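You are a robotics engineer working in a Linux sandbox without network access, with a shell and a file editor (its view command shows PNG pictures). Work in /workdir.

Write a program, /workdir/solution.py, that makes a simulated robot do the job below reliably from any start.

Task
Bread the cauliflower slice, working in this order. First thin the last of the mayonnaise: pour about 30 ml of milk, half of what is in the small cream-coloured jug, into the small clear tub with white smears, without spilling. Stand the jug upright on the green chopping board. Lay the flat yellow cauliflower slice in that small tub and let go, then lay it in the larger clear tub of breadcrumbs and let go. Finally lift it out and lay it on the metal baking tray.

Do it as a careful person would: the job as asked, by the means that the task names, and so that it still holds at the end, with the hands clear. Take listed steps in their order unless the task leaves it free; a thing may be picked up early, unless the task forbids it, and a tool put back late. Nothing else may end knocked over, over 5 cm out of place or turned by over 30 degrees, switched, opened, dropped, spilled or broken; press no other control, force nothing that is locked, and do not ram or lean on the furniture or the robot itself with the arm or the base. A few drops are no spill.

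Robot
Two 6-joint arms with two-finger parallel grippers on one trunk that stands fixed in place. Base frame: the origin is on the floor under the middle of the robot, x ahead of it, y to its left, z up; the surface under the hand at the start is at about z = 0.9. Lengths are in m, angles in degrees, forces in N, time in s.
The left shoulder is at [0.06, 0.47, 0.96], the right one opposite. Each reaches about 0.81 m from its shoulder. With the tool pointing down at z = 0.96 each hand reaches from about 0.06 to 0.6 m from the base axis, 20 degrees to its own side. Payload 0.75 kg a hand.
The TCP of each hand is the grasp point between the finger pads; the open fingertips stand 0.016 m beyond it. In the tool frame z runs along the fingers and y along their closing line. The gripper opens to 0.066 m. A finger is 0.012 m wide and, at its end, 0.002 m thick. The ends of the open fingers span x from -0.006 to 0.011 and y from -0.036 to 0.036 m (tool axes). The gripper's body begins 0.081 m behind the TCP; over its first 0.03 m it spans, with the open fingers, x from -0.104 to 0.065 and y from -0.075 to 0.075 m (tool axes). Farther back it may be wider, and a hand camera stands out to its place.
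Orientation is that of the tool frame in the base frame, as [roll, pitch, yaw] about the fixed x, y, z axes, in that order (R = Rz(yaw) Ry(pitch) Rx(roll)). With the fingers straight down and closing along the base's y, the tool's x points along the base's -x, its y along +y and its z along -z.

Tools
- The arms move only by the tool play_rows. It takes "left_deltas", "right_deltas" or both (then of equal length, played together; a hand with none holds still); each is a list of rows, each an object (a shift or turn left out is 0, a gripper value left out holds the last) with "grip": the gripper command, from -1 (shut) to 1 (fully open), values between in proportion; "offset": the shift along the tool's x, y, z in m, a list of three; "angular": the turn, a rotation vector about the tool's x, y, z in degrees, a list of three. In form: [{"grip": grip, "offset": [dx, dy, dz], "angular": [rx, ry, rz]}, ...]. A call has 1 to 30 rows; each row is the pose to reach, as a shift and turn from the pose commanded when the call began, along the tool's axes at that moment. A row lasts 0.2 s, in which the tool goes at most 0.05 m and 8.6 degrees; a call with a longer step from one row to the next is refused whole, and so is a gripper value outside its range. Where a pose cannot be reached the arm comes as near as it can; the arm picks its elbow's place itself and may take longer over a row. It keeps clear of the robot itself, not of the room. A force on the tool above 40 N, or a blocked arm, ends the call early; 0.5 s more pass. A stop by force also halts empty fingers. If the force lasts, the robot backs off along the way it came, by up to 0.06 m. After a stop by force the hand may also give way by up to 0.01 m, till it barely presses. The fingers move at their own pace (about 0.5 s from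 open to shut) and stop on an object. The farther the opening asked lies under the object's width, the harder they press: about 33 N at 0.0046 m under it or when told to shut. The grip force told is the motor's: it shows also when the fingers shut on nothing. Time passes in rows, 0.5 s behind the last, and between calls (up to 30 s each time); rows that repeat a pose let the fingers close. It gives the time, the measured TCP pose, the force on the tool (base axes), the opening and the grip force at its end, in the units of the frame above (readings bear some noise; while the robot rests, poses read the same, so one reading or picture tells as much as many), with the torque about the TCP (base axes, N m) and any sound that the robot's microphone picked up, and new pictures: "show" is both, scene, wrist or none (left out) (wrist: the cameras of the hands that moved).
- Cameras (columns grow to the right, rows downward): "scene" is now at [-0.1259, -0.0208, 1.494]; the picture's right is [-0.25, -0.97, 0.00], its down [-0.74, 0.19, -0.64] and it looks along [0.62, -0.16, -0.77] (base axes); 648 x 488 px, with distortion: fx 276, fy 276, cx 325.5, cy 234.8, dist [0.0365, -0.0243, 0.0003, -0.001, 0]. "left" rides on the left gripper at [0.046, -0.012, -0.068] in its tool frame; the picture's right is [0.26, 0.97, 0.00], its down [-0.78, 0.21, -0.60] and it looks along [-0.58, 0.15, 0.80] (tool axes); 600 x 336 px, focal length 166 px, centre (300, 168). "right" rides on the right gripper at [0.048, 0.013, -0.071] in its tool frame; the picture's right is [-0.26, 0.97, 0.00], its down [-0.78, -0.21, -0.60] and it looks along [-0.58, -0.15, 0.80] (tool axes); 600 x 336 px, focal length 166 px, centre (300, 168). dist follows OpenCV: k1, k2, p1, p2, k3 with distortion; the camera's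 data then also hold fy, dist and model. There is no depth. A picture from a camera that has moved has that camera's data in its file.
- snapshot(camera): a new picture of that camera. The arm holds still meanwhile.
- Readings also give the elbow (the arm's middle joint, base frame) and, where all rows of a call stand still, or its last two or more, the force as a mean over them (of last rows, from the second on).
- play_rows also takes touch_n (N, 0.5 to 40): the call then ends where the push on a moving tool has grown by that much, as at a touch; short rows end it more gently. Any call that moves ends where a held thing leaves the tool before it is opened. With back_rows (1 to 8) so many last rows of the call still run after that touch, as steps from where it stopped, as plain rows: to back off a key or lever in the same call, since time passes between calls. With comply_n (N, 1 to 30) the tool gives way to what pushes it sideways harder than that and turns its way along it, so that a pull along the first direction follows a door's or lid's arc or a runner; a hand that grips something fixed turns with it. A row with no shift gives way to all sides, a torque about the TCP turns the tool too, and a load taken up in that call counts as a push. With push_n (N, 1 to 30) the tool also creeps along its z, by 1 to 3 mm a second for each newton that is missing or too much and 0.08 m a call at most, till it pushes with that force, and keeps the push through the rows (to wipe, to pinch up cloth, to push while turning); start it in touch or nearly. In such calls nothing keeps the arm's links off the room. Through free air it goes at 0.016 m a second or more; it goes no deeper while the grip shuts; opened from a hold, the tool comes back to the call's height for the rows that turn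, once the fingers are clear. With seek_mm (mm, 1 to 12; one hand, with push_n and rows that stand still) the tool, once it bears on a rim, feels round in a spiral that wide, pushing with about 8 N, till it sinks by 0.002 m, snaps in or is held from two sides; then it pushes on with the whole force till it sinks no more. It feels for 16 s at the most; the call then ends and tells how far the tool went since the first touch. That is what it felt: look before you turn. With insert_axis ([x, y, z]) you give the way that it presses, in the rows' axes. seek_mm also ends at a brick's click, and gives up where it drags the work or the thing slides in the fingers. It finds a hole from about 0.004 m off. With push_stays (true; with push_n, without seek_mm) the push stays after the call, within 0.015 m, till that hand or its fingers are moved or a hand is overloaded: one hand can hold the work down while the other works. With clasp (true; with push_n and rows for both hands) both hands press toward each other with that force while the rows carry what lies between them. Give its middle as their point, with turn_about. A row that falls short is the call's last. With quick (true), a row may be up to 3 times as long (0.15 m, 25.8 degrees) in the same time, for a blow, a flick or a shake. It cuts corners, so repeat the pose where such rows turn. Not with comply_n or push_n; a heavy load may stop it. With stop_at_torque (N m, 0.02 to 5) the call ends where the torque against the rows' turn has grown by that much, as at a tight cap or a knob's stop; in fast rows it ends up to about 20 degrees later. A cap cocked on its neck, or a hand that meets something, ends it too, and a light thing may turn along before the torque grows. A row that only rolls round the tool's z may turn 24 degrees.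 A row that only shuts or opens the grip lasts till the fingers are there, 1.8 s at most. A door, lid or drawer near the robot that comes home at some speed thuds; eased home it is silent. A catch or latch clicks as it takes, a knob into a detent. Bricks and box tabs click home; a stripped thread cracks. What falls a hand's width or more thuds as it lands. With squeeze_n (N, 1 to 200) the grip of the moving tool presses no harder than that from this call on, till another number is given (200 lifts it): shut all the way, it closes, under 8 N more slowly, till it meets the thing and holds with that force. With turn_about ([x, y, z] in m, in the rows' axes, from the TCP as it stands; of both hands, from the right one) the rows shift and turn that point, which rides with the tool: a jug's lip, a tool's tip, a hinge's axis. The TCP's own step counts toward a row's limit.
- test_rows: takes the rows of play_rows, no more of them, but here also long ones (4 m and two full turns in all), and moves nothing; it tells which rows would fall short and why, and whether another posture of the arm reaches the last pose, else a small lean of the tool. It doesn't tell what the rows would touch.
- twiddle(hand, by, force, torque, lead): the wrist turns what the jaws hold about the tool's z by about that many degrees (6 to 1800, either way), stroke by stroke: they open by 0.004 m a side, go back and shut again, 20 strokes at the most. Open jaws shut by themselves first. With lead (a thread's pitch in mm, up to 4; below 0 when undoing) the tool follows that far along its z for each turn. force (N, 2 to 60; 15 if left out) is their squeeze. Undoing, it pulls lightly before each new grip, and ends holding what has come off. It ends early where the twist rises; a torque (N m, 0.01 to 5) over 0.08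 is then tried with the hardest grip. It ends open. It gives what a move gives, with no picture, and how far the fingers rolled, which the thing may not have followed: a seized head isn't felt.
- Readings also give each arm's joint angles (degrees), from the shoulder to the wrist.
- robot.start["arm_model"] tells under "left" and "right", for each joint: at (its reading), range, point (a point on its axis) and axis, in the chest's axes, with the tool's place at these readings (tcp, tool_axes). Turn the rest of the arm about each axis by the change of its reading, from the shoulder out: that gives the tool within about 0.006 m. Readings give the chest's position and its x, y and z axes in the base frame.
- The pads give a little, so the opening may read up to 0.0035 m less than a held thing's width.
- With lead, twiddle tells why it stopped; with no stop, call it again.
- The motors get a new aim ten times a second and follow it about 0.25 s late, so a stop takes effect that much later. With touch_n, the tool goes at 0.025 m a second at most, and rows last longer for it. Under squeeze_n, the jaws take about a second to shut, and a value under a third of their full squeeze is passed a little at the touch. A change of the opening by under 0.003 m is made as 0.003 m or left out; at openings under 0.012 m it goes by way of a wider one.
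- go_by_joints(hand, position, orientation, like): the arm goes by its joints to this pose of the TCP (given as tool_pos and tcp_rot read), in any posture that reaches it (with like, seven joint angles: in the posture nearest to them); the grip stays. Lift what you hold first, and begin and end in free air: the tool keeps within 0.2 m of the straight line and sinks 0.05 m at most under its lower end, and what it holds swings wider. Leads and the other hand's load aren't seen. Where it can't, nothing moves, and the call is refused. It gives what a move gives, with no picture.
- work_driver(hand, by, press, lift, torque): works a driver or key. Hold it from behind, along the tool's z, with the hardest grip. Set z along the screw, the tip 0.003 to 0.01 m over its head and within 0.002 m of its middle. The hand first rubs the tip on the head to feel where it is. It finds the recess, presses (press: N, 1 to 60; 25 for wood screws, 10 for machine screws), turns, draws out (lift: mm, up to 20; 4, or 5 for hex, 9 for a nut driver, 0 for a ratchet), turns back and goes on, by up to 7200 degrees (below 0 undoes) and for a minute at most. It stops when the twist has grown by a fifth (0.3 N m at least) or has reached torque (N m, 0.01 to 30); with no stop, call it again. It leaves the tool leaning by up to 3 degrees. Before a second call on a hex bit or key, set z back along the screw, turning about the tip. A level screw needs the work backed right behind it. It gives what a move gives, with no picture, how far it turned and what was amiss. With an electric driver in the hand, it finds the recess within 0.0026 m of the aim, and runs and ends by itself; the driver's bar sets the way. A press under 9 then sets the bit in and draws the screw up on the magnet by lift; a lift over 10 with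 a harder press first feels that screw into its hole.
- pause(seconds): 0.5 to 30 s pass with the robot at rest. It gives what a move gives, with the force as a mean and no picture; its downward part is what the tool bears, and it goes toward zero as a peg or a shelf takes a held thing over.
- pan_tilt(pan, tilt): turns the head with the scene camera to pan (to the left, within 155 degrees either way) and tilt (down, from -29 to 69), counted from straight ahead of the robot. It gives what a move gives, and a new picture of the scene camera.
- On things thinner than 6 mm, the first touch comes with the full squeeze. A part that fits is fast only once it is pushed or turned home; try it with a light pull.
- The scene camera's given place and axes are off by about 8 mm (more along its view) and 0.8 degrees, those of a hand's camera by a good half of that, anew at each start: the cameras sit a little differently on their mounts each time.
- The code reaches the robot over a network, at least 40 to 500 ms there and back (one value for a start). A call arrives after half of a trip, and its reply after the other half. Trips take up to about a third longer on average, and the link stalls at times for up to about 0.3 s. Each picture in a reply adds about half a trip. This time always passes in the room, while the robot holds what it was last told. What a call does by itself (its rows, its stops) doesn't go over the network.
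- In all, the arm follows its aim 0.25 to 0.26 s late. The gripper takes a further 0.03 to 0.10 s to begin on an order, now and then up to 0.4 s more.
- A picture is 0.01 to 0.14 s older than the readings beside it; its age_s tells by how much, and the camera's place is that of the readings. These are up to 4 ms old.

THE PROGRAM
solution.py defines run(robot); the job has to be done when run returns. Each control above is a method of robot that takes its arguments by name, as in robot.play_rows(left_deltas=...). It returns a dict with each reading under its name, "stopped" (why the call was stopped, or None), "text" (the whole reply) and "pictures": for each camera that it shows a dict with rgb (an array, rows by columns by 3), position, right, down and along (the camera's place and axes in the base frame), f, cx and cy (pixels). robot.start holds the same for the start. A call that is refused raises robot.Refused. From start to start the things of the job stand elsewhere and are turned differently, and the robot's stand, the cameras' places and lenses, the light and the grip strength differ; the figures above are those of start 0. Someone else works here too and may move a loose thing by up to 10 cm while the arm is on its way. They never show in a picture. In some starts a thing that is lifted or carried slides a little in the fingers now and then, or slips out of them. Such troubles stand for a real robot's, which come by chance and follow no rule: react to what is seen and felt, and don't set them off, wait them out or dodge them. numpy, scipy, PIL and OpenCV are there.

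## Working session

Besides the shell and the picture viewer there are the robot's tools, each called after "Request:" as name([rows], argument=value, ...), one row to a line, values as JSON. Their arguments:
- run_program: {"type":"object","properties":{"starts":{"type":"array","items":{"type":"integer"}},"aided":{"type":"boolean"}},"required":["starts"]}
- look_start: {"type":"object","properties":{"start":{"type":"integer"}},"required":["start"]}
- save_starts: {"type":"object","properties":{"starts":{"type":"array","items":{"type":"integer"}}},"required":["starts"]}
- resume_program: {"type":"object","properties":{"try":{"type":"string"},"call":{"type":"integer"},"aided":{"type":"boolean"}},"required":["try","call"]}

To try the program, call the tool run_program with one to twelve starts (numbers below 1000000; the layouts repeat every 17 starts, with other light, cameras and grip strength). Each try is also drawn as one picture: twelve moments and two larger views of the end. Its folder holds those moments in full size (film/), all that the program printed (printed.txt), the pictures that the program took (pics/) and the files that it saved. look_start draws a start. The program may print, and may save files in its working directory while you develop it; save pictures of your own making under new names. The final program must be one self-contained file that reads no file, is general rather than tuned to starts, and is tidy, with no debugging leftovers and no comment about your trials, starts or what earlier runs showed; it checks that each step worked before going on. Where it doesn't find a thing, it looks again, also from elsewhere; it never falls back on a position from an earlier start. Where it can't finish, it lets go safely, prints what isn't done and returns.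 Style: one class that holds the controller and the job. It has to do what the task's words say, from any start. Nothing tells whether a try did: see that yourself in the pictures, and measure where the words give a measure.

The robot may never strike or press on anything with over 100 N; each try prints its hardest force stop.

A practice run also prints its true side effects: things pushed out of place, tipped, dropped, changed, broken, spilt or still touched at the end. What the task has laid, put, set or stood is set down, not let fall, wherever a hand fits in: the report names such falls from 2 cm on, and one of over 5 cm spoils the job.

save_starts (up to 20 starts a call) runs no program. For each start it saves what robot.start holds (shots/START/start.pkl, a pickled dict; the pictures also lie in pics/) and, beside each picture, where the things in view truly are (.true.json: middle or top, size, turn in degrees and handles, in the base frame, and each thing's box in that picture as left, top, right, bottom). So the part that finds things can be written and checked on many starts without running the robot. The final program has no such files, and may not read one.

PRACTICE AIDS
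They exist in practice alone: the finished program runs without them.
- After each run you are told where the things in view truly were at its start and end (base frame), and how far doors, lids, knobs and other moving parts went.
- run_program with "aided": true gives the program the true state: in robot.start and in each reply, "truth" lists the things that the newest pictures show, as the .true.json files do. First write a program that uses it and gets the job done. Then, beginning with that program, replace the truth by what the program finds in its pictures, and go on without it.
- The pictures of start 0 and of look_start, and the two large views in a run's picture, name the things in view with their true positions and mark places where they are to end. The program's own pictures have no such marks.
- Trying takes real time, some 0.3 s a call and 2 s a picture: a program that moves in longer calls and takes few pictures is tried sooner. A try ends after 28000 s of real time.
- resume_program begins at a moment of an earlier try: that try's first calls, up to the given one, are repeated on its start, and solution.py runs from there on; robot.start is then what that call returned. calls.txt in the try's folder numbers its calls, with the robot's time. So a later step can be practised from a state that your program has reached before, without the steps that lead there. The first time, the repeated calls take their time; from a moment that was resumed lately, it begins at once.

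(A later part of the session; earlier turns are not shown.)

```bash
cd /workdir && ls && wc -l p0.py p0b.py p1.py p2.py p3.py dev.py && cat mk.sh
```

```text
ba.py
cal5.pkl
cams3.pkl
crop.py
dev.py
devbase.py
e1.py
e2.py
e3.py
ed.py
finfit.py
jugfit.py
k1.py
k10.py
k11.py
k2.py
k3.py
k4.py
k5.py
k6.py
k7.py
k8.py
k9.py
kin.py
lay.py
ld.py
log.txt
mk.sh
mont.py
offs.py
p0.py
p0_v2.py
p0_v3.py
p0_v4.py
p0b.py
p0b_v1.py
p0b_v2.py
p0b_v3.py
p0b_v4.py
p1.py
p1_old.py
p1_v1.py
p1_v2.py
p1_v3.py
p1_v4.py
p2.py
p2_old.py
p2_v1.py
p2_v2.py
p2_v3.py
p2_v4.py
p3.py
p3_v1.py
p3_v2.py
p3_v3.py
p3_v4.py
pics
reg.py
reg3.pkl
reg3.py
rp.py
runs
shapes.py
shots
solution.py
start0
t1.py
t10.py
t11.py
t12.py
t13.py
t14.py
t15.py
t16.py
t17.py
t18.py
t19.py
t2.py
t20.py
t21.py
t22.py
t23.py
t24.py
t25.py
t26.py
t27.py
t28.py
t29.py
t3.py
t30.py
t4.py
t5.py
t6.py
t7.py
t8.py
t9.py
tr.py
v
vis.py
x0.py
x1.py
x10.py
x11.py
x12.py
x13.py
x14.py
x2.py
x3.py
x4.py
x5.py
x6.py
x7.py
x8.py
x9.py
  361 p0.py
  155 p0b.py
  330 p1.py
  254 p2.py
  203 p3.py
   31 dev.py
 1334 total
#!/bin/bash
# dev build: ./mk.sh [extra.py]
cat p0.py p0b.py p1.py p2.py p3.py dev.py "$@" > solution.py
```

```bash
cd /workdir && cat p0.py p0b.py
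```

```text
"""Bread a cauliflower slice: thin the mayonnaise with milk, then dip, crumb and tray the slice."""
from contextlib import suppress
from types import SimpleNamespace as Record

import cv2
import numpy as np
from scipy.interpolate import CubicSpline
from scipy.ndimage import (gaussian_filter1d, grey_closing, grey_opening, map_coordinates, maximum_filter,
                           maximum_filter1d, minimum_filter)
from scipy.optimize import least_squares
from scipy.spatial.transform import Rotation

COUNTER = 0.9
UP = np.array([0.0, 0.0, 1.0])
OPEN = 0.066
JOINTS = [0, 1, 3, 4, 5, 6]
LEAST_OPENING = {"jug": 0.05, "slice": 0.042}
PARKED = np.array([-30, -20, 90, 0, 108, 0.0])
LOOKOUTS = np.array([[57, 22, 55, -4, 99, 46], [40, 6, 76, 0, 97, -30], [9, -4, 87, 2, 106, 9],
                     [48, 4, 75, 12, 92, -50], [25, 0, 85, 0, 100, 60], [70, 15, 65, 0, 100, 0.0]])
DOWNWARD = np.array([20, 70, 0, 90.0])
PAD = np.array([0.0025, 0, 0.003])
PINCH = np.array([0.0025, 0, 0.01])
POUR_HEADING = 172
DOSE = 30
TILT_STEP = 1.0
TILTS = np.array([55, 60, 64, 68, 70, 72, 74, 76, 78, 80, 82, 84, 86, 90, 100])
KEPT = np.array([166, 141, 119, 96.5, 86, 75.5, 65.5, 56, 46.5, 38, 30, 22.5, 16, 9.5, 1])


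# ---------------------------------------------------------------- geometry

def unit(v):
    v = np.asarray(v, float)
    return v / np.maximum(np.linalg.norm(v, axis=-1, keepdims=True), 1e-12)


def turn(vector):
    """Rotation matrix of a rotation vector in radians."""
    return cv2.Rodrigues(np.asarray(vector, float))[0]


def turn_vector(matrix):
    return Rotation.from_matrix(matrix).as_rotvec()


def yawed(degrees):
    return turn(np.radians(degrees) * UP)


def wrap(degrees, period=360.0):
    return (degrees + period / 2) % period - period / 2


def heading(v):
    return float(np.degrees(np.arctan2(v[1], v[0])))


def tool_axes(azimuth, pitch):
    """Tool frame that points toward `azimuth`, `pitch` below the level, and closes level."""
    return yawed(azimuth) @ turn([0, np.radians(90 + pitch), 0])


def read_arm(start, hand):
    """An arm's joints and tool in the base frame."""
    model, chest = start["arm_model"][hand], np.array(start["chest axes"]).T
    origin = np.array(start["chest position"])
    return Record(zero=np.array(model["at"])[JOINTS], limits=np.array(model["range"])[JOINTS],
                  axes=unit(np.array(model["axis"])[JOINTS] @ chest.T),
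                  points=np.array(model["point"])[JOINTS] @ chest.T + origin,
                  tcp=chest @ model["tcp"] + origin,
                  frame=Rotation.from_matrix(chest @ np.array(model["tool_axes"]).T).as_matrix())


def forward(arm, q):
    """TCP, tool axes, and each joint's axis and point, at the joint angles q."""
    R, t = np.eye(3), np.zeros(3)
    axes, points = np.empty((6, 3)), np.empty((6, 3))
    for i in range(6):
        axes[i], points[i] = R @ arm.axes[i], R @ arm.points[i] + t
        R = R @ turn(arm.axes[i] * np.radians(q[i] - arm.zero[i]))
        t = points[i] - R @ arm.points[i]
    return R @ arm.tcp + t, R @ arm.frame, axes, points


def inverse(arm, p, R, q):
    """Joint angles near q that give the pose, and how far off it they stay."""
    q = np.array(q, float)
    for _ in range(40):
        tcp, frame, axes, points = forward(arm, q)
        error = np.r_[p - tcp, 0.2 * turn_vector(R @ frame.T)]
        if np.linalg.norm(error) < 3e-5:
            break
        J = np.r_[np.cross(axes, tcp - points).T, 0.2 * axes.T]
        step = np.degrees(np.linalg.solve(J.T @ J + 1e-5 * np.eye(6), J.T @ error))
        q = np.clip(q + step * min(1, 20 / np.abs(step).max()), *arm.limits.T)
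    return q, np.linalg.norm(error)


# ---------------------------------------------------------------- cameras

def camera(picture):
    axes = np.array([picture["right"], picture["down"], picture["along"]], float).T
    return Record(rgb=np.asarray(picture["rgb"]), p=np.array(picture["position"], float),
                  R=Rotation.from_matrix(axes).as_matrix(),
                  f=np.array([picture["f"], picture.get("fy", picture["f"])], float),
                  c=np.array([picture["cx"], picture["cy"]], float) - 0.5,
                  dist=np.array(picture.get("dist", np.zeros(5)), float),
                  free=np.ones(np.shape(picture["rgb"])[:2], np.float32))


def placed(cam, p, R):
    return Record(**{**vars(cam), "p": p, "R": R})


def nudged(cam, change):
    """The camera shifted and turned a little along its own axes."""
    return placed(cam, cam.p + cam.R @ change[:3], cam.R @ turn(change[3:6]))


def project(cam, points):
    local = (np.asarray(points, float) - cam.p) @ cam.R
    depth = np.maximum(local[..., 2], 1e-3)
    x, y = local[..., 0] / depth, local[..., 1] / depth
    if cam.dist.any():
        k1, k2, p1, p2, k3 = cam.dist
        r = np.minimum(x * x + y * y, 2.5)
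        gain = 1 + r * (k1 + r * (k2 + r * k3))
        x, y = (x * gain + 2 * p1 * x * y + p2 * (r + 2 * x * x),
                y * gain + 2 * p2 * x * y + p1 * (r + 2 * y * y))
    return np.stack([x, y], -1) * cam.f + cam.c


def on_level(cam, pixels, z):
    """Where the pixels' rays meet the level plane at height z."""
    flat = (np.asarray(pixels, float) - cam.c) / cam.f
    if cam.dist.any():
        flat = cv2.undistortPoints(flat.reshape(-1, 1, 2), np.eye(3), cam.dist).reshape(flat.shape)
    rays = np.concatenate([flat, np.ones(flat.shape[:-1] + (1,))], -1) @ cam.R.T
    return cam.p + rays * ((z - cam.p[2]) / rays[..., 2:])


def in_view(cam, pixels, margin=2):
    size = np.array(cam.rgb.shape[1::-1])
    return np.all((pixels > margin) & (pixels < size - 1 - margin), axis=-1)


def sample(image, pixels):
    return map_coordinates(image, [pixels[..., 1], pixels[..., 0]], order=1, mode="nearest")


def plan_view(cam, low, high, z, step):
    """The picture redrawn on a level grid (rows along x), what of it is seen, and the grid."""
    x, y = np.meshgrid(np.arange(low[0], high[0], step), np.arange(low[1], high[1], step),
                       indexing="ij")
    grid = np.stack([x, y, np.full_like(x, z)], -1)
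    pixels = project(cam, grid).astype(np.float32)
    rgb = cv2.remap(cam.rgb, pixels[..., 0], pixels[..., 1], cv2.INTER_LINEAR)
    return rgb.astype(np.float32), in_view(cam, pixels, 1) & (sample(cam.free, pixels) > 0.5), grid


def blur(image, sigma):
    return cv2.GaussianBlur(np.asarray(image, np.float32), (0, 0), sigma)


def grain(cam, low, high, step):
    """The counter's speckle in plan view, evened out in contrast."""
    rgb, seen, grid = plan_view(cam, low, high, COUNTER, step)
    light = np.log(rgb.mean(2) + 10)
    speckle = blur(light, 0.0016 / step) - blur(light, 0.005 / step)
    speckle /= np.sqrt(blur(speckle ** 2, 0.008 / step) + 0.012 ** 2)
    smooth = blur(rgb, 0.003 / step)
    seen &= (smooth.mean(2) > 45) & (np.ptp(smooth, axis=2) < 0.28 * smooth.max(2))
    seen &= np.linalg.norm(grid - cam.p, axis=-1) < 3 * (cam.p[2] - COUNTER)
    return (speckle * seen).astype(np.float32), seen, grid


def match_counter(cam, scene, reach):
    """Pixels of the hand's and of the scene camera that show the same spots of the counter."""
    step, half = 0.0015, 14
    radius = int(reach / step)
    size = 1.6 * (cam.p[2] - COUNTER) + reach + 0.03
    ours, seen, grid = grain(cam, cam.p - size, cam.p + size, step)
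    theirs = grain(scene, cam.p - size, cam.p + size, step)[0]
    whole = cv2.blur(seen.astype(np.float32), (2 * half + 1,) * 2) > 0.85
    edge, pairs = half + radius, []
    for i in range(edge, len(ours) - edge, 14):
        for j in range(edge, ours.shape[1] - edge, 14):
            if not whole[i, j]:
                continue
            fit = cv2.matchTemplate(theirs[i - edge:i + edge + 1, j - edge:j + edge + 1],
                                    ours[i - half:i + half + 1, j - half:j + half + 1], cv2.TM_CCORR)
            a, b = np.unravel_index(fit.argmax(), fit.shape)
            if fit[a, b] > 0.33 * (2 * half + 1) ** 2 and 0 < min(a, b) and max(a, b) < 2 * radius:
                shift = np.array([a + summit(fit[a - 1:a + 2, b]), b + summit(fit[a, b - 1:b + 2]), radius])
                pairs.append([grid[i, j], grid[i, j] + (shift - radius) * step])
    if len(pairs) < 12:
        return None
    pairs = np.array(pairs)
    agree = cv2.findHomography(pairs[:, 0, :2] * 1000, pairs[:, 1, :2] * 1000, cv2.RANSAC, 1.2)[1]
    if agree is None or agree.sum() < 12:
        return None
    pairs = pairs[agree.ravel() > 0]
    pairs = pairs[::len(pairs) // 80 + 1]
    return project(cam, pairs[:, 0]), project(scene, pairs[:, 1])


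def summit(three):
    """Offset of a parabola's top from the middle of three values."""
    return 0.5 * (three[0] - three[2]) / min(three[0] - 2 * three[1] + three[2], -1e-9)


def outward(cam, points, normals):
    """Pixels of outline points, and the directions in the picture across the outline."""
    local = (points - cam.p) @ cam.R
    across = normals @ cam.R
    across = across - local * ((across * local).sum(-1) / (local * local).sum(-1))[..., None]
    return project(cam, points), unit(across[..., :2])


def find_edges(image, pixels, across, reach):
    """The steepest fall of the image near each pixel along `across`: its place and height."""
    offsets = np.arange(-reach - 0.75, reach + 0.76, 0.25)
    values = sample(image, pixels[:, None] + offsets[:, None] * across[:, None])
    fall = values[:, :-6] - values[:, 6:]
    best = (fall * (1 - 0.3 * (offsets[3:-3] / reach) ** 2)).argmax(1)
    return pixels + offsets[best + 3, None] * across, fall[np.arange(len(best)), best]


# ---------------------------------------------------------------- shapes

FINGER = np.array([[-0.0023, 0, 0.016], [0.0073, 0, 0.016], [0.0073, 0.003, 0.016], [0.0145, 0.0165, -0.018],
                   [0.018, 0.034, -0.036], [0.02, 0.04, -0.05], [-0.027, 0.04, -0.066], [-0.027, 0.006, -0.05]])
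HAND = np.array([[x, 0.075, -0.081] for x in (-0.104, 0.065)] + [[0.02, 0.073, -0.05], [0.015, 0.047, -0.018]])


def finger_outline(opening):
    """Points of both fingertips' outline as the hand's camera sees it, with inward normals."""
    points, normals = [], []
    for side in (1, -1):
        y = side * opening / 2
        edges = [([-0.0034, y + side * 0.0003, 0.013], [-0.0184, y + side * 0.0044, -0.029], 12),
                 ([-0.0007, y, 0.016], [0.0057, y, 0.016], 5),
                 ([0.0077, y + side * 0.0037, 0.014], [0.0124, y + side * 0.0126, -0.008], 10)]
        for start, end, count in edges:
            inward = np.cross(np.subtract(end, start), np.subtract(start, [0.05, 0.013, -0.071]))
            inward *= np.sign(inward @ (np.array([0.001, y + side * 0.002, 0.006]) - start))
            points.append(np.linspace(start, end, count))
            normals.append(np.tile(unit(inward), (count, 1)))
    return np.vstack(points), np.vstack(normals)


JUG_HEIGHTS = np.array([0, 0.008, 0.02, 0.028, 0.035, 0.042, 0.05, 0.062, 0.072, 0.082, 0.091, 0.1])
JUG_RADII = np.array([272, 304, 341, 364, 376, 373, 356, 328, 305, 294, 300, 308]) * 1e-4
JUG_WALL = np.c_[JUG_RADII, 0 * JUG_RADII, JUG_HEIGHTS]
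JUG_NECK = np.array([0, 0, 0.083])
SPOUT = 0.0077
HANDLE = np.array([[0.0353, 0.0826], [0.0466, 0.0868], [0.0624, 0.0824], [0.0712, 0.0704],
                   [0.0705, 0.0567], [0.059, 0.0393], [0.0438, 0.0295]])
HANDLE_BAR = np.array([0.0038, 0.0073])


def jug_radius(z, angle=0.0):
    """Outer radius of the jug at height z; the handle is at angle 0, the spout opposite."""
    spout = np.exp(-(wrap(np.degrees(angle) + 180) / 20) ** 2) * np.clip((z - 0.076) / 0.024, 0, 1)
    return np.interp(z, JUG_HEIGHTS, JUG_RADII) + SPOUT * spout


def jug_outline(eye):
    """Points of the jug's outline as seen from `eye`, and their normals, all in the jug's frame."""
    def surface(z, a):
        return np.stack([jug_radius(z, a) * np.cos(a), jug_radius(z, a) * np.sin(a), z + 0 * a], -1)

    z = np.linspace(0.004, 0.096, 20)
    slope = (jug_radius(z + 0.004) - jug_radius(z - 0.004)) / 0.008
    half = np.arccos(np.clip((jug_radius(z) + slope * (eye[2] - z)) / np.hypot(*eye[:2]), -1, 1))
    points, normals = [], []
    for a in np.arctan2(eye[1], eye[0]) + np.array([half, -half]):
        points.append(surface(z, a))
        normals.append(np.c_[np.cos(a), np.sin(a), -slope])
    a = np.linspace(0, 2 * np.pi, 32, endpoint=False)
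    for level, side in ((0.0, -1), (0.1, 1)):
        ring = surface(level, a)
        normal = np.cross(surface(level, a + 0.05) - surface(level, a - 0.05), ring - eye)
        points.append(ring)
        normals.append(normal * np.sign((normal * (unit(ring * [1, 1, 0]) + side * UP)).sum(1))[:, None])
    curve = CubicSpline(np.linspace(0, 1, len(HANDLE)), np.insert(HANDLE, 1, 0, axis=1))
    share = np.linspace(0.03, 0.97, 22)
    middle, along = curve(share), unit(curve(share, 1))
    normal = unit(np.cross(along, middle - eye))
    bar = HANDLE_BAR[[0, 1, 0]]
    for side in (1, -1):
        points.append(middle + side * bar * unit(bar * normal))
        normals.append(side * normal)
    return np.vstack(points), unit(np.vstack(normals))


def against_body(eye, points):
    """Which points of the jug have its body before or behind them."""
    line = points[:, None] + np.linspace(-0.1, 0.1, 51)[:, None] * unit(eye - points)[:, None]
    z = line[..., 2]
    return ((np.abs(z - 0.05) < 0.0495) & (np.linalg.norm(line[..., :2], axis=-1) < jug_radius(z) - 0.001)).any(1)


def edge_profiles(cam, pixels, across, offsets):
    """How much each pixel, shifted by the offsets along `across`, looks like a plain thing's edge."""
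    image = cam.rgb.astype(np.float32)
    rows = pixels[:, None] + offsets[:, None] * across[:, None]
    values = sum(cv2.remap(image, (rows + t * across[:, None, ::-1] * [1, -1]).astype(np.float32), None,
                           cv2.INTER_LINEAR) for t in (-1.5, 0, 1.5)) / 3
    fall = -gaussian_filter1d(values, 2.5, axis=1, order=1, mode="nearest") * 10
    size = np.linalg.norm(fall, axis=2) * np.where(fall.sum(2) > 0, 1, 0.6)
    return size / (maximum_filter1d(size, 13, axis=1) + 0.08 * (values.mean(2) + 30))


def fit_jug(cams, pose_of, guess, spread, reaches=(10, 5, 3)):
    """Fit the parameters of pose_of to the jug's outline; gives them and how well it fits (0 to 1)."""
    def outline(cam, x):
        p, R = pose_of(x)
        points, normals = jug_outline((cam.p - p) @ R)
        return outward(cam, points @ R.T + p, normals @ R.T) + (points,)

    x, random = np.array(guess, float), np.random.default_rng(0)
    for reach in reaches:
        offsets = np.arange(-reach, reach + 0.1, 0.25)
        profiles, slopes = [], []
        for cam in cams:
            pixels, across, points = outline(cam, x)
            p, R = pose_of(x)
            clear = in_view(cam, pixels, 3) & (sample(cam.free, pixels) > 0.5)
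            eye = (cam.p - p) @ R
            clear &= ~against_body(eye, points) & (np.linalg.norm(points - eye, axis=1) > 0.045)
            moved = [((outline(cam, x + 0.01 * d)[0] - pixels) * across).sum(1) * 100 for d in np.diag(spread)]
            slopes.append(np.array(moved).T[clear])
            profiles.append(edge_profiles(cam, pixels, across, offsets)[clear])
        profiles, slopes = np.vstack(profiles), np.vstack(slopes)
        if len(slopes) < 20:
            return x, 0.0
        soft = gaussian_filter1d(profiles, 0.4 * reach, axis=1)
        soft[:, [0, -1]] = soft.mean()

        def score(shifts, table=soft, caution=0.25):
            columns = np.clip(np.round((shifts @ slopes.T + reach) * 4).astype(int), 0, len(offsets) - 1)
            return (table[np.arange(len(slopes)), columns].sum(-1)
                    - caution * ((shifts + (x - guess) / spread) ** 2).sum(-1))

        cover = np.linalg.inv(slopes.T @ slopes / len(slopes) / (0.3 * reach) ** 2 + np.eye(len(x)))
        shifts = random.multivariate_normal(0 * x, cover, 3000) * random.random((3000, 1)) * 1.5
        shifts = shifts[np.argsort(-score(shifts))[:24]]
        for size in np.geomspace(0.4, 0.03, 14):
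            steps = random.multivariate_normal(0 * x, cover, (24, 20)) * size * (np.arange(20) > 0)[:, None]
            shifts += steps[np.arange(24), score(shifts[:, None] + steps).argmax(1)]
        best = shifts[score(shifts).argmax()]
        x = x + best * spread
    return x, score(best, profiles, 0) / len(slopes)


def standing(x, z=COUNTER):
    """Pose of an upright thing from x, y, yaw and, where given, an error of height."""
    return np.array([x[0], x[1], z + sum(x[3:])]), yawed(x[2])



# ---------------------------------------------------------------- finding things

BOARD = Record(size=(0.15, 0.1), power=12, z=COUNTER + 0.007)
TRAY = Record(size=(0.195, 0.135), power=12, z=COUNTER + 0.012)
BELLY = Record(size=(0.042, 0.035), power=2, z=COUNTER + 0.04)
SLICE = Record(size=(0.057, 0.029), power=4, z=COUNTER + 0.012)
SMALL_TUB = Record(size=(0.076, 0.075), power=2.55, z=COUNTER + 0.038)
POOL = Record(size=(0.0575, 0.057), power=2.55, z=COUNTER + 0.005)
CRUMB_TUB = Record(size=(0.1005, 0.1074), power=2.55, z=COUNTER + 0.051)
CRUMBS = Record(size=(0.077, 0.08), power=2.55, z=COUNTER + 0.007)
WORK = np.array([[0.12, -0.85], [0.98, 0.62]])


def beyond(shape, offsets):
    """How far points, given in a flat shape's own axes, lie outside its outline."""
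    u = np.abs(offsets[..., :2]) / shape.size + 1e-6
    level = (u ** shape.power).sum(-1) ** (1 / shape.power)
    return (level - 1) / np.linalg.norm((u / level[..., None]) ** (shape.power - 1) / shape.size, axis=-1)


def outside(shape, place, points):
    """The same for points in the base frame and the shape at place = (x, y, yaw)."""
    return beyond(shape, (np.asarray(points)[..., :2] - place[:2]) @ yawed(place[2])[:2, :2])


def tones(cam, area, z, step):
    """Plan view as lightness, yellowness and redness against the counter's grey."""
    rgb, seen, grid = plan_view(cam, *area, z, step)
    red, green, blue = np.moveaxis(blur(rgb, 0.0015 / step) / cam.grey, 2, 0)
    light = (red + green + blue) / 3 + 0.1
    return Record(light=light, yellow=((red + green) / 2 - blue) / light, red=(red - green) / light,
                  seen=seen, grid=grid, step=step)


def search(plan, pitch, *layers):
    """The place (x, y, yaw) that scores best, and the score.

    A layer is (evidence, shape, bands). Each band (from, to, weight) along the shape's outline
    adds its mean evidence times its weight.
    """
    half = int(max(np.hypot(*shape.size) + 0.03 for _, shape, _ in layers) / plan.step)
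    offsets = (np.stack(np.mgrid[:2 * half + 1, :2 * half + 1], -1) - half) * plan.step

    def best(yaw):
        scores = 0
        for evidence, shape, bands in layers:
            distance, template = outside(shape, (0, 0, yaw), offsets), 0
            for low, high, weight in bands:
                band = np.clip(np.minimum(distance - low, high - distance) / plan.step + 0.5, 0, 1)
                template = template + band * weight / band.sum()
            scores = scores + cv2.matchTemplate(np.pad(evidence, half).astype(np.float32),
                                                template.astype(np.float32), cv2.TM_CCORR)
        i, j = np.add(np.unravel_index(scores[1:-1, 1:-1].argmax(), np.subtract(scores.shape, 2)), 1)
        shift = np.array([summit(scores[i - 1:i + 2, j]), summit(scores[i, j - 1:j + 2])])
        return np.r_[plan.grid[i, j, :2] + np.clip(shift, -1, 1) * plan.step, yaw], scores[i, j]

    yaw = max(np.arange(0, 180, pitch), key=lambda yaw: best(yaw)[1])
    for span in (0.6 * pitch, 0.25 * pitch):
        yaw += span * np.clip(summit([best(yaw + k * span)[1] for k in (-1, 0, 1)]), -1, 1)
    return best(yaw)


def ramp(values, low, high):
    return np.clip((values - low) / (high - low), 0, 1)


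def around(place, radius):
    return np.array([place[:2] - radius, place[:2] + radius])


def see_board(cams, area):
    plan = tones(cams[0], area, BOARD.z, 0.004)
    green = ramp(plan.yellow, 0.1, 0.2) * ramp(plan.red, 0.09, 0.05)
    green = np.where(plan.seen & (plan.light > 0.55), green, 0.4)
    return search(plan, 10, (green, BOARD, [(-0.06, 0, 1), (0, 0.02, -0.8)]))


def see_tray(cams, area):
    plan = tones(cams[0], area, TRAY.z, 0.004)
    plain = (plan.light > 0.5) & (plan.light < 1.15) & plan.seen
    brown = np.where(plain, blur(plan.yellow + plan.red, 0.8), 1)
    stains = ramp(brown - minimum_filter(blur(brown, 1.2), 15), 0.07, 0.11) * (brown < 0.45)
    return search(plan, 10, (grey_closing(stains, 11), TRAY, [(-0.12, 0, 1), (0, 0.03, -0.5)]))


def see_slice(cams, area, z=SLICE.z):
    plan = tones(cams[0], area, z, 0.001 if np.ptp(area, axis=0).max() < 0.25 else 0.003)
    near = int(0.015 / plan.step)
    golden = ramp(maximum_filter(blur(plan.red, near / 5), 2 * near), 0.03, 0.07)
    golden *= ramp(maximum_filter(plan.light, near), 0.8, 1.1) * ramp(plan.red - 0.6 * plan.yellow, 0.08, 0)
    fits = []
    for least in (0.13, 0.23):
        yellow = np.where(plan.seen, ramp(plan.yellow, least, least + 0.14) * golden, 0.4)
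        fits.append(search(plan, 12, (yellow, SLICE, [(-0.02, 0, 1), (0, 0.012, -1)])))
    return max(fits, key=lambda fit: fit[1])


def rim_layer(cams, area, shape):
    """A clear tub shows by its rim: a pale, bluish ridge."""
    ridges, views = 0, 0
    for cam in cams:
        plan = tones(cam, area, shape.z, 0.002)
        glint = np.log(plan.light) - 2 * plan.yellow
        clear = minimum_filter(plan.seen & (plan.light > 0.5) & (plan.yellow < 0.2), 7)
        ridges = ridges + np.clip((glint - blur(glint, 4)) / 0.06, -1, 1) * clear
        views = views + clear
    bands = [(-0.008, -0.002, 0.6), (0.001, 0.007, -0.3), (-0.017, -0.011, -0.3)]
    return plan, (ridges / np.maximum(views, 1), shape, bands)


def see_small_tub(cams, area):
    """The small tub: a rim, and under it the pool of milk once there is one."""
    plan = tones(cams[0], area, POOL.z, 0.002)
    plain = plan.seen & (plan.light > 0.6) & (plan.yellow < 0.15)
    white = np.where(plain, ramp(grey_opening(plan.light, 5), 1.5, 1.8), 0.3)
    return search(plan, 12, rim_layer(cams, area, SMALL_TUB)[1],
                  (white, POOL, [(-0.03, -0.001, 0.5), (0.002, 0.012, -0.5)]))


def see_crumb_tub(cams, area):
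    """The large tub: a bright, grainy heap with a rim over it."""
    plan = tones(cams[0], area, CRUMBS.z, 0.003)
    bright = grey_closing(plan.light, 5)
    grainy = ramp(bright, 1.25, 1.5) * ramp(maximum_filter(bright - plan.light, 7), 0.04, 0.12)
    heap, score = search(plan, 30, (grainy * plan.seen, CRUMBS, [(-0.05, 0, 1), (0.005, 0.025, -1)]))
    plan, layer = rim_layer(cams, around(heap, 0.15), CRUMB_TUB)
    place, rim = search(plan, 12, layer)
    return place, rim + max(score, 0) / 2 * (np.linalg.norm(place[:2] - heap[:2]) < 0.03)


def see_jug(cams, area):
    """Try the jug's outline on the brightest plain patches."""
    plan = tones(cams[0], area, BELLY.z, 0.003)
    cream = ramp(grey_opening(plan.light, 7), 1.25, 1.55) * (plan.yellow < 0.25) * plan.seen
    fits = []
    for _ in range(3):
        patch = search(plan, 30, (cream, BELLY, [(-0.03, 0, 1), (0.004, 0.02, -0.6)]))[0]
        cream = cream * (outside(BELLY, patch, plan.grid) > 0.02)
        fits += [fit_jug(cams, standing, np.r_[patch[:2], yaw], np.array([0.015, 0.015, 35]))
                 for yaw in (0, 90, 180, -90)]
        if max(fit[1] for fit in fits) > 0.65:
            break
    return max(fits, key=lambda fit: fit[1])


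def tub_floor(cam, tub):
    """Lightness of the spots on the small tub's floor."""
    plan = tones(cam, around(tub, 0.05), COUNTER + 0.004, 0.002)
    return plan.light[np.linalg.norm(plan.grid[..., :2] - tub[:2], axis=-1) < 0.045]


FINDERS = {"jug": (see_jug, 0.68), "small tub": (see_small_tub, 0.5), "crumb tub": (see_crumb_tub, 0.6),
           "board": (see_board, 0.55), "tray": (see_tray, 0.55), "slice": (see_slice, 0.55)}
```

```bash
cd /workdir && cat p1.py
```

```text
class Cook:
    """The controller and the job. The right arm does the work; the left one keeps out of the way."""

    def __init__(self, robot):
        self.robot = robot
        self.now = robot.start
        self.arm = read_arm(robot.start, "right")
        self.shoulder = self.arm.points[1]
        self.aim = self.joints()
        self.way = np.zeros(6)          # the direction in which each joint moved last
        self.drag = np.zeros((2, 6))    # lag that was learnt, for either direction
        self.error = np.zeros(18)       # joint offsets, arm's foot, fingers, hand camera
        self.scene_error = np.zeros(6)
        self.map = self.mount = self.hand_grey = None
        self.views, self.fingers = [], []
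        self.places = {}
        self.holds = self.held = None   # the name of the held thing, its pose in the tool's frame
        self.first_drop = None

    # ------------------------------------------------------------ the arm

    def read_pose(self):
        return (np.array(self.now["right_tool_pos"]),
                Rotation.from_euler("xyz", self.now["right_tcp_rot"], degrees=True).as_matrix())

    def joints(self):
        """The joint angles as read, made finer by the reading of the tool's pose."""
        return inverse(self.arm, *self.read_pose(), np.array(self.now["right_joint angles"])[JOINTS])[0]

    def pose(self, q=None, error=None):
        """Where the tool truly is."""
        error = self.error if error is None else error
        p, R = forward(self.arm, (self.joints() if q is None else q) + error[:6])[:2]
        return p + error[6:9] + R @ error[9:12], R

    def solve(self, p, R, q):
        """Joint readings near q at which the tool truly has this pose, or None."""
        q, miss = inverse(self.arm, p - self.error[6:9] - R @ self.error[9:12], R, q + self.error[:6])
        q = q - self.error[:6]
        inside = np.all(np.abs(q - self.arm.limits.mean(1)) < np.ptp(self.arm.limits, axis=1) / 2 - 4)
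        return q if miss < 3e-4 and inside and q[2] > 14 else None

    def trace(self, poses, q=None, step=0.02, angle=4.0):
        """Joint path from q straight through the poses, or None where the arm can't follow."""
        path, q = [], self.joints() if q is None else q
        p, R = self.pose(q)
        for goal, frame in poses:
            swing = turn_vector(frame @ R.T)
            count = int(max(np.linalg.norm(goal - p) / step, np.degrees(np.linalg.norm(swing)) / angle)) + 1
            for share in np.arange(1, count + 1) / count:
                after = self.solve(p + share * (goal - p), turn(share * swing) @ R, q)
                if after is None or np.abs(after - q).max() > 22:
                    return None
                q = after
                path.append(q)
            p, R = goal, frame

    def lag(self, q, way):
        """How far friction and weight keep each joint from its aim when it has moved this way."""
        points = forward(self.arm, q)[3]
        reach = np.linalg.norm((points[5] - points[1])[:2])
        return np.where(way < 0, self.drag[0] + [0.1, 0.1 + 5 * reach, 1.0, 0, 0, 0],
                        self.drag[1] + [-0.1, 1.8 * reach - 0.7, 0.05, 0, 0, 0])

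    def play(self, aims):
        """Send aims of the joints as rows; tells whether they ran to their end."""
        steps, last = [], self.aim
        for aim in aims:
            (p0, R0), (p1, R1) = forward(self.arm, last)[:2], forward(self.arm, aim)[:2]
            parts = int(max(np.linalg.norm(p1 - p0) / 0.04,
                            np.degrees(np.linalg.norm(turn_vector(R1 @ R0.T))) / 7.5)) + 1
            steps += [last + (aim - last) * k / parts for k in range(1, parts + 1)]
            last = aim
        for first in range(0, len(steps), 30):
            p0, R0 = forward(self.arm, self.aim)[:2]
            rows = []
            for self.aim in steps[first:first + 30]:
                p, R = forward(self.arm, self.aim)[:2]
                rows.append({"offset": (R0.T @ (p - p0)).tolist(),
                             "angular": np.degrees(turn_vector(R0.T @ R)).tolist()})
            self.now = self.robot.play_rows(right_deltas=rows)
            if self.now["stopped"]:
                self.aim, self.way = self.joints(), np.zeros(6)
                self.note("STOP", self.now["stopped"], self.now["right_ft_force"], self.now["right_opening"], self.joints().round())
                self.check_hold()
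                self.swing(self.joints())
                return False
            self.check_hold()
        return True

    def follow(self, path, free):
        """Run along a joint path, each joint aimed ahead by its lag, which it learns in free air."""
        last, aims, run = self.joints(), [], np.zeros(6)
        behind = last - self.aim
        for q in path:
            moving = np.abs(q - last) > 0.15
            way = np.where(moving, np.sign(q - last), self.way)
            run = np.where(way == self.way, run, 0) + moving * np.abs(q - last)
            self.way, last = way, np.where(moving, q, last)
            behind = np.where(moving, self.lag(q, way), behind)
            behind[3:] = 0
            aims.append(q - behind)
        done = self.play(aims)
        if done and free:
            miss = np.clip(self.joints() - path[-1], -0.8, 0.8)
            for j in (1, 2):
                self.drag[int(self.way[j] > 0), j] += 0.5 * miss[j] * (run[j] > 1.5)
        return done

    def move(self, *poses, step=0.02, angle=4.0, within=None, free=True):
        """Go straight through the poses. Friction alone can set off a stop: then go on slowly."""
        for _ in range(3):
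            path = self.trace(poses, None, step, angle)
            if path is None:
                raise RuntimeError("a place that the arm needs is out of its reach")
            if self.follow(path, free):
                return self.settle(*poses[-1], within) if within else None
            at = self.pose()[0]
            detours = [np.linalg.norm(at - a[0]) + np.linalg.norm(at - b[0]) - np.linalg.norm(a[0] - b[0])
                       for a, b in zip([self.pose(path[0]), *poses], poses)]
            poses, step, angle = poses[np.argmin(detours):], step / 2, angle / 2
        raise RuntimeError("the arm is held up")

    def settle(self, p, R, within):
        """Work shoulder and elbow onto the pose. A joint that turns back is brought up to it gently."""
        for _ in range(10):
            q = self.joints()
            goal = self.solve(p, R, q)
            if goal is None:
                break
            miss = (goal - q) * [0, 1, 1, 0, 0, 0]
            self.note("  it", (goal - q).round(2), (q - self.aim).round(2), self.way[:3], np.round((self.pose()[0] - p) * 1000, 1))
            if np.linalg.norm(self.pose(q + miss)[0] - self.pose(q)[0]) < within:
                break
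            way = np.sign(miss) * (np.abs(miss) > 0.5 * np.abs(miss).max())
            aim = np.where(way == self.way, self.aim + miss, goal - self.lag(goal, way) - 0.4 * way)
            aim = np.where(way == 0, self.aim, aim)
            self.way = np.where(way == 0, self.way, way)
            self.play([aim])
        self.note("settled", _, np.round((self.pose()[0] - p) * 1000, 1))

    def swing(self, q):
        """Go through free air by the joints to the posture q."""
        if q is None:
            raise RuntimeError("a place that the arm needs is out of its reach")
        p, R = forward(self.arm, q)[:2]
        self.now = self.robot.go_by_joints(
            hand="right", position=p.tolist(), like=np.insert(q, 2, 0).tolist(),
            orientation=Rotation.from_matrix(R).as_euler("xyz", degrees=True).tolist())
        stopped, self.way = self.now["stopped"], np.zeros(6)
        self.aim = self.joints() if stopped else inverse(self.arm, p, R, self.joints())[0]
        self.check_hold()
        if stopped:
            self.note("STOP", stopped, self.now["right_ft_force"], self.now["right_opening"], self.joints().round())
            raise RuntimeError("the arm is held up")

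    def bend_wrist_down(self):
        """High over the counter, bring the wrist from its pouring side back to the usual one."""
        if self.joints()[4] < 0:
            self.rise()
            for bend in (-40, 40):
                self.swing(np.array([30, -10, 80, -75, bend, 75.0]))

    def rise(self, height=COUNTER + 0.17):
        """Lift the tool as it is turned, drawing it in where the arm is too short for that."""
        p, R = self.pose()
        inward = unit((self.shoulder - p) * [1, 1, 0])
        for draw in np.arange(0, 0.2, 0.02):
            goal = p + (height - p[2]) * UP + draw * inward
            path = self.trace([(goal, R)])
            if p[2] < height - 0.01 and path is not None and path[-1][2] > 35:
                return self.move((goal, R), step=0.012)

    def grip(self, opening, rows=1, **options):
        row = {"grip": float(np.clip(2 * opening / OPEN - 1, -1, 1))}
        self.now = self.robot.play_rows(right_deltas=[row] * rows, **options)
        return self.now["right_opening"]

    def take(self, name, p, R):
        """Note that the fingers hold this thing, which now has this pose."""
        at, frame = self.pose()
        self.holds, self.held = name, (frame.T @ (p - at), frame.T @ R)

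    def held_pose(self):
        p, R = self.pose()
        return p + R @ self.held[0], R @ self.held[1]

    def holding(self, p, R):
        """The tool's pose that gives the held thing this pose."""
        frame = R @ self.held[1].T
        return p - frame @ self.held[0], frame

    def check_hold(self):
        slipped = self.holds == "slice" and "left the tool" in str(self.now["stopped"])
        if slipped or self.holds and self.now["right_opening"] < LEAST_OPENING[self.holds]:
            name, self.holds = self.holds, None
            raise RuntimeError(f"the {name} is not in the fingers")

    # ------------------------------------------------------------ cameras and calibration

    def scene(self):
        cam = nudged(camera(self.robot.snapshot(camera="scene")["pictures"]["scene"]), self.scene_error)
        cam.grey = self.map.grey
        return cam

    def look(self, learn=False):
        """A picture of the hand's camera, in its true place. It can also improve the calibration."""
        cam = camera(self.robot.snapshot(camera="right")["pictures"]["right"])
        if self.mount is None:
            p, R = self.read_pose()
            self.mount = placed(cam, R.T @ (cam.p - p), R.T @ cam.R)
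        view = Record(cam=cam, q=self.joints(), opening=self.now["right_opening"])
        if learn:
            self.learn_from(view)
        cam = self.hand_camera(view)
        cam.free, cam.grey = self.beside_fingers(view), self.hand_grey
        return cam

    def learn_from(self, view):
        if len(self.fingers) < 4 and view.opening > OPEN - 0.002:
            self.find_fingers(view)
        before = self.error, self.scene_error
        for reach in 0.06, 0.009:
            view.pairs = match_counter(self.hand_camera(view), nudged(self.map, self.scene_error), reach)
            if view.pairs is None:
                self.note("no match", reach)
                self.error, self.scene_error = before
                return
            self.calibrate(self.views + [view])
        view.grey = [np.median(sample(blur(layer, 2), view.pairs[0])) for layer in cv2.split(view.cam.rgb)]
        self.views.append(view)
        self.hand_grey = np.median([view.grey for view in self.views], axis=0)

    def hand_camera(self, view, error=None):
        error = self.error if error is None else error
        p, R = self.pose(view.q, error)
        mount = nudged(self.mount, error[12:])
        return placed(view.cam, p + R @ mount.p, R @ mount.R)

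    def beside_fingers(self, view):
        """Mask of the picture's part that the fingers don't hide."""
        mount = nudged(self.mount, self.error[12:])
        free = np.ones(view.cam.rgb.shape[:2], np.uint8)
        for side in (1, -1):
            corners = FINGER.copy()
            corners[:, 1] = side * (corners[:, 1] + view.opening / 2)
            cv2.fillConvexPoly(free, cv2.convexHull(project(mount, corners).astype(np.int32)), 0)
        return cv2.erode(free, np.ones((7, 7), np.uint8)).astype(np.float32)

    def find_fingers(self, view):
        """Measure the fingertips' outline: it tells how the camera sits on the hand."""
        image = np.log(blur(view.cam.rgb.mean(2), 0.6) + 15)
        points, normals = finger_outline(view.opening)
        across = outward(self.mount, points, normals)[1]
        steps = np.arange(-0.015, 0.0151, 0.001)
        shifts = np.stack(np.meshgrid(steps, steps, steps), -1).reshape(-1, 1, 3)
        pixels = project(self.mount, points - shifts)
        contrast = sample(image, pixels - 2 * across) - sample(image, pixels + 2 * across)
        pixels = pixels[np.minimum(contrast, 0.5).mean(1).argmax()]
        edges, fall = find_edges(np.exp(image), pixels, across, 2.5)
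        good = fall > 15
        if good.mean() > 0.6:
            self.fingers.append((points[good], edges[good], across[good]))

    def calibrate(self, views):
        """Find the errors of the arm and the cameras that make all their pictures agree."""
        spread = np.r_[[2.5] * 6, 0.003, 0.003, 0.002, [0.002] * 3, [0.004] * 3, [0.008] * 3,
                       [0.008] * 3, [0.014] * 3]

        def misfit(x):
            scene, mount = nudged(self.map, x[18:]), nudged(self.mount, x[12:18])
            parts = [x / spread]
            for view in views:
                gap = (on_level(self.hand_camera(view, x[:18]), view.pairs[0], COUNTER)
                       - on_level(scene, view.pairs[1], COUNTER))
                parts.append(gap[:, :2].ravel() / 0.005)
            for points, edges, across in self.fingers:
                parts.append(((project(mount, points) - edges) * across).sum(1) / 0.6)
            return np.concatenate(parts)

        result = least_squares(misfit, np.r_[self.error, self.scene_error], x_scale=spread,
                               loss="soft_l1", max_nfev=12)
        self.error, self.scene_error = result.x[:18], result.x[18:]
        self.note("calib", len(views), len(views[-1].pairs[0]), len(self.fingers), np.round(result.x[:6], 1), np.round(result.x[6:15] * 1000, 1), np.round(result.x[18:21] * 1000, 1), np.round(np.sqrt(np.mean(result.fun ** 2)), 2))

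    def survey(self):
        """Clear the head's view, map the counter and calibrate the arm against that map."""
        self.now = self.robot.go_by_joints(hand="left", position=[0.29, 0.6, 1.18], orientation=[180, 0, -150])
        self.swing(PARKED)
        self.now = self.robot.pan_tilt(pan=-9, tilt=47)
        self.map = camera(self.now["pictures"]["scene"])
        rgb, seen, _ = plan_view(self.map, (0.22, -0.6), (0.52, 0.5), COUNTER, 0.003)
        self.map.grey = np.median(blur(rgb, 2)[seen], axis=0)
        if self.see("tray", [self.map]) is not None:
            pixels = np.moveaxis(np.indices(self.map.free.shape)[::-1], 0, -1)
            self.map.free *= outside(TRAY, self.places["tray"], on_level(self.map, pixels, TRAY.z)) > 0
        for q in LOOKOUTS:
            self.swing(q)
            self.look(learn=True)
            if len(self.views) >= 3:
                return
        raise RuntimeError("the cameras' pictures of the counter don't match")

    def see(self, name, cams, area=WORK, **options):
        """The place (x, y, yaw) of a thing in these pictures, or None."""
        finder, least = FINDERS[name]
        place, score = finder(cams, area, **options)
        self.note("see", name, place.round(3), round(float(score), 2))
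        unmoved = name in self.places and np.linalg.norm(place[:2] - self.places[name][:2]) < 0.015
        if score < least * (0.7 if unmoved and name != "jug" else 1):
            return None
        self.places[name] = place
        return place

    def find(self, name):
        """Where a thing is now. If need be, the arm swings aside and the hand's camera looks too."""
        place = self.see(name, [self.scene()])
        for waist in (10, 65, 35, 0 if self.holds else -25):
            if place is None:
                self.rise()
                self.swing(np.r_[waist, self.joints()[1:]])
                cams = [self.scene(), self.look()]
                place = self.see(name, cams)
                place = self.see(name, cams[::-1]) if place is None else place
        if place is None:
            raise RuntimeError(f"the {name} is nowhere to be seen")
        return place
```

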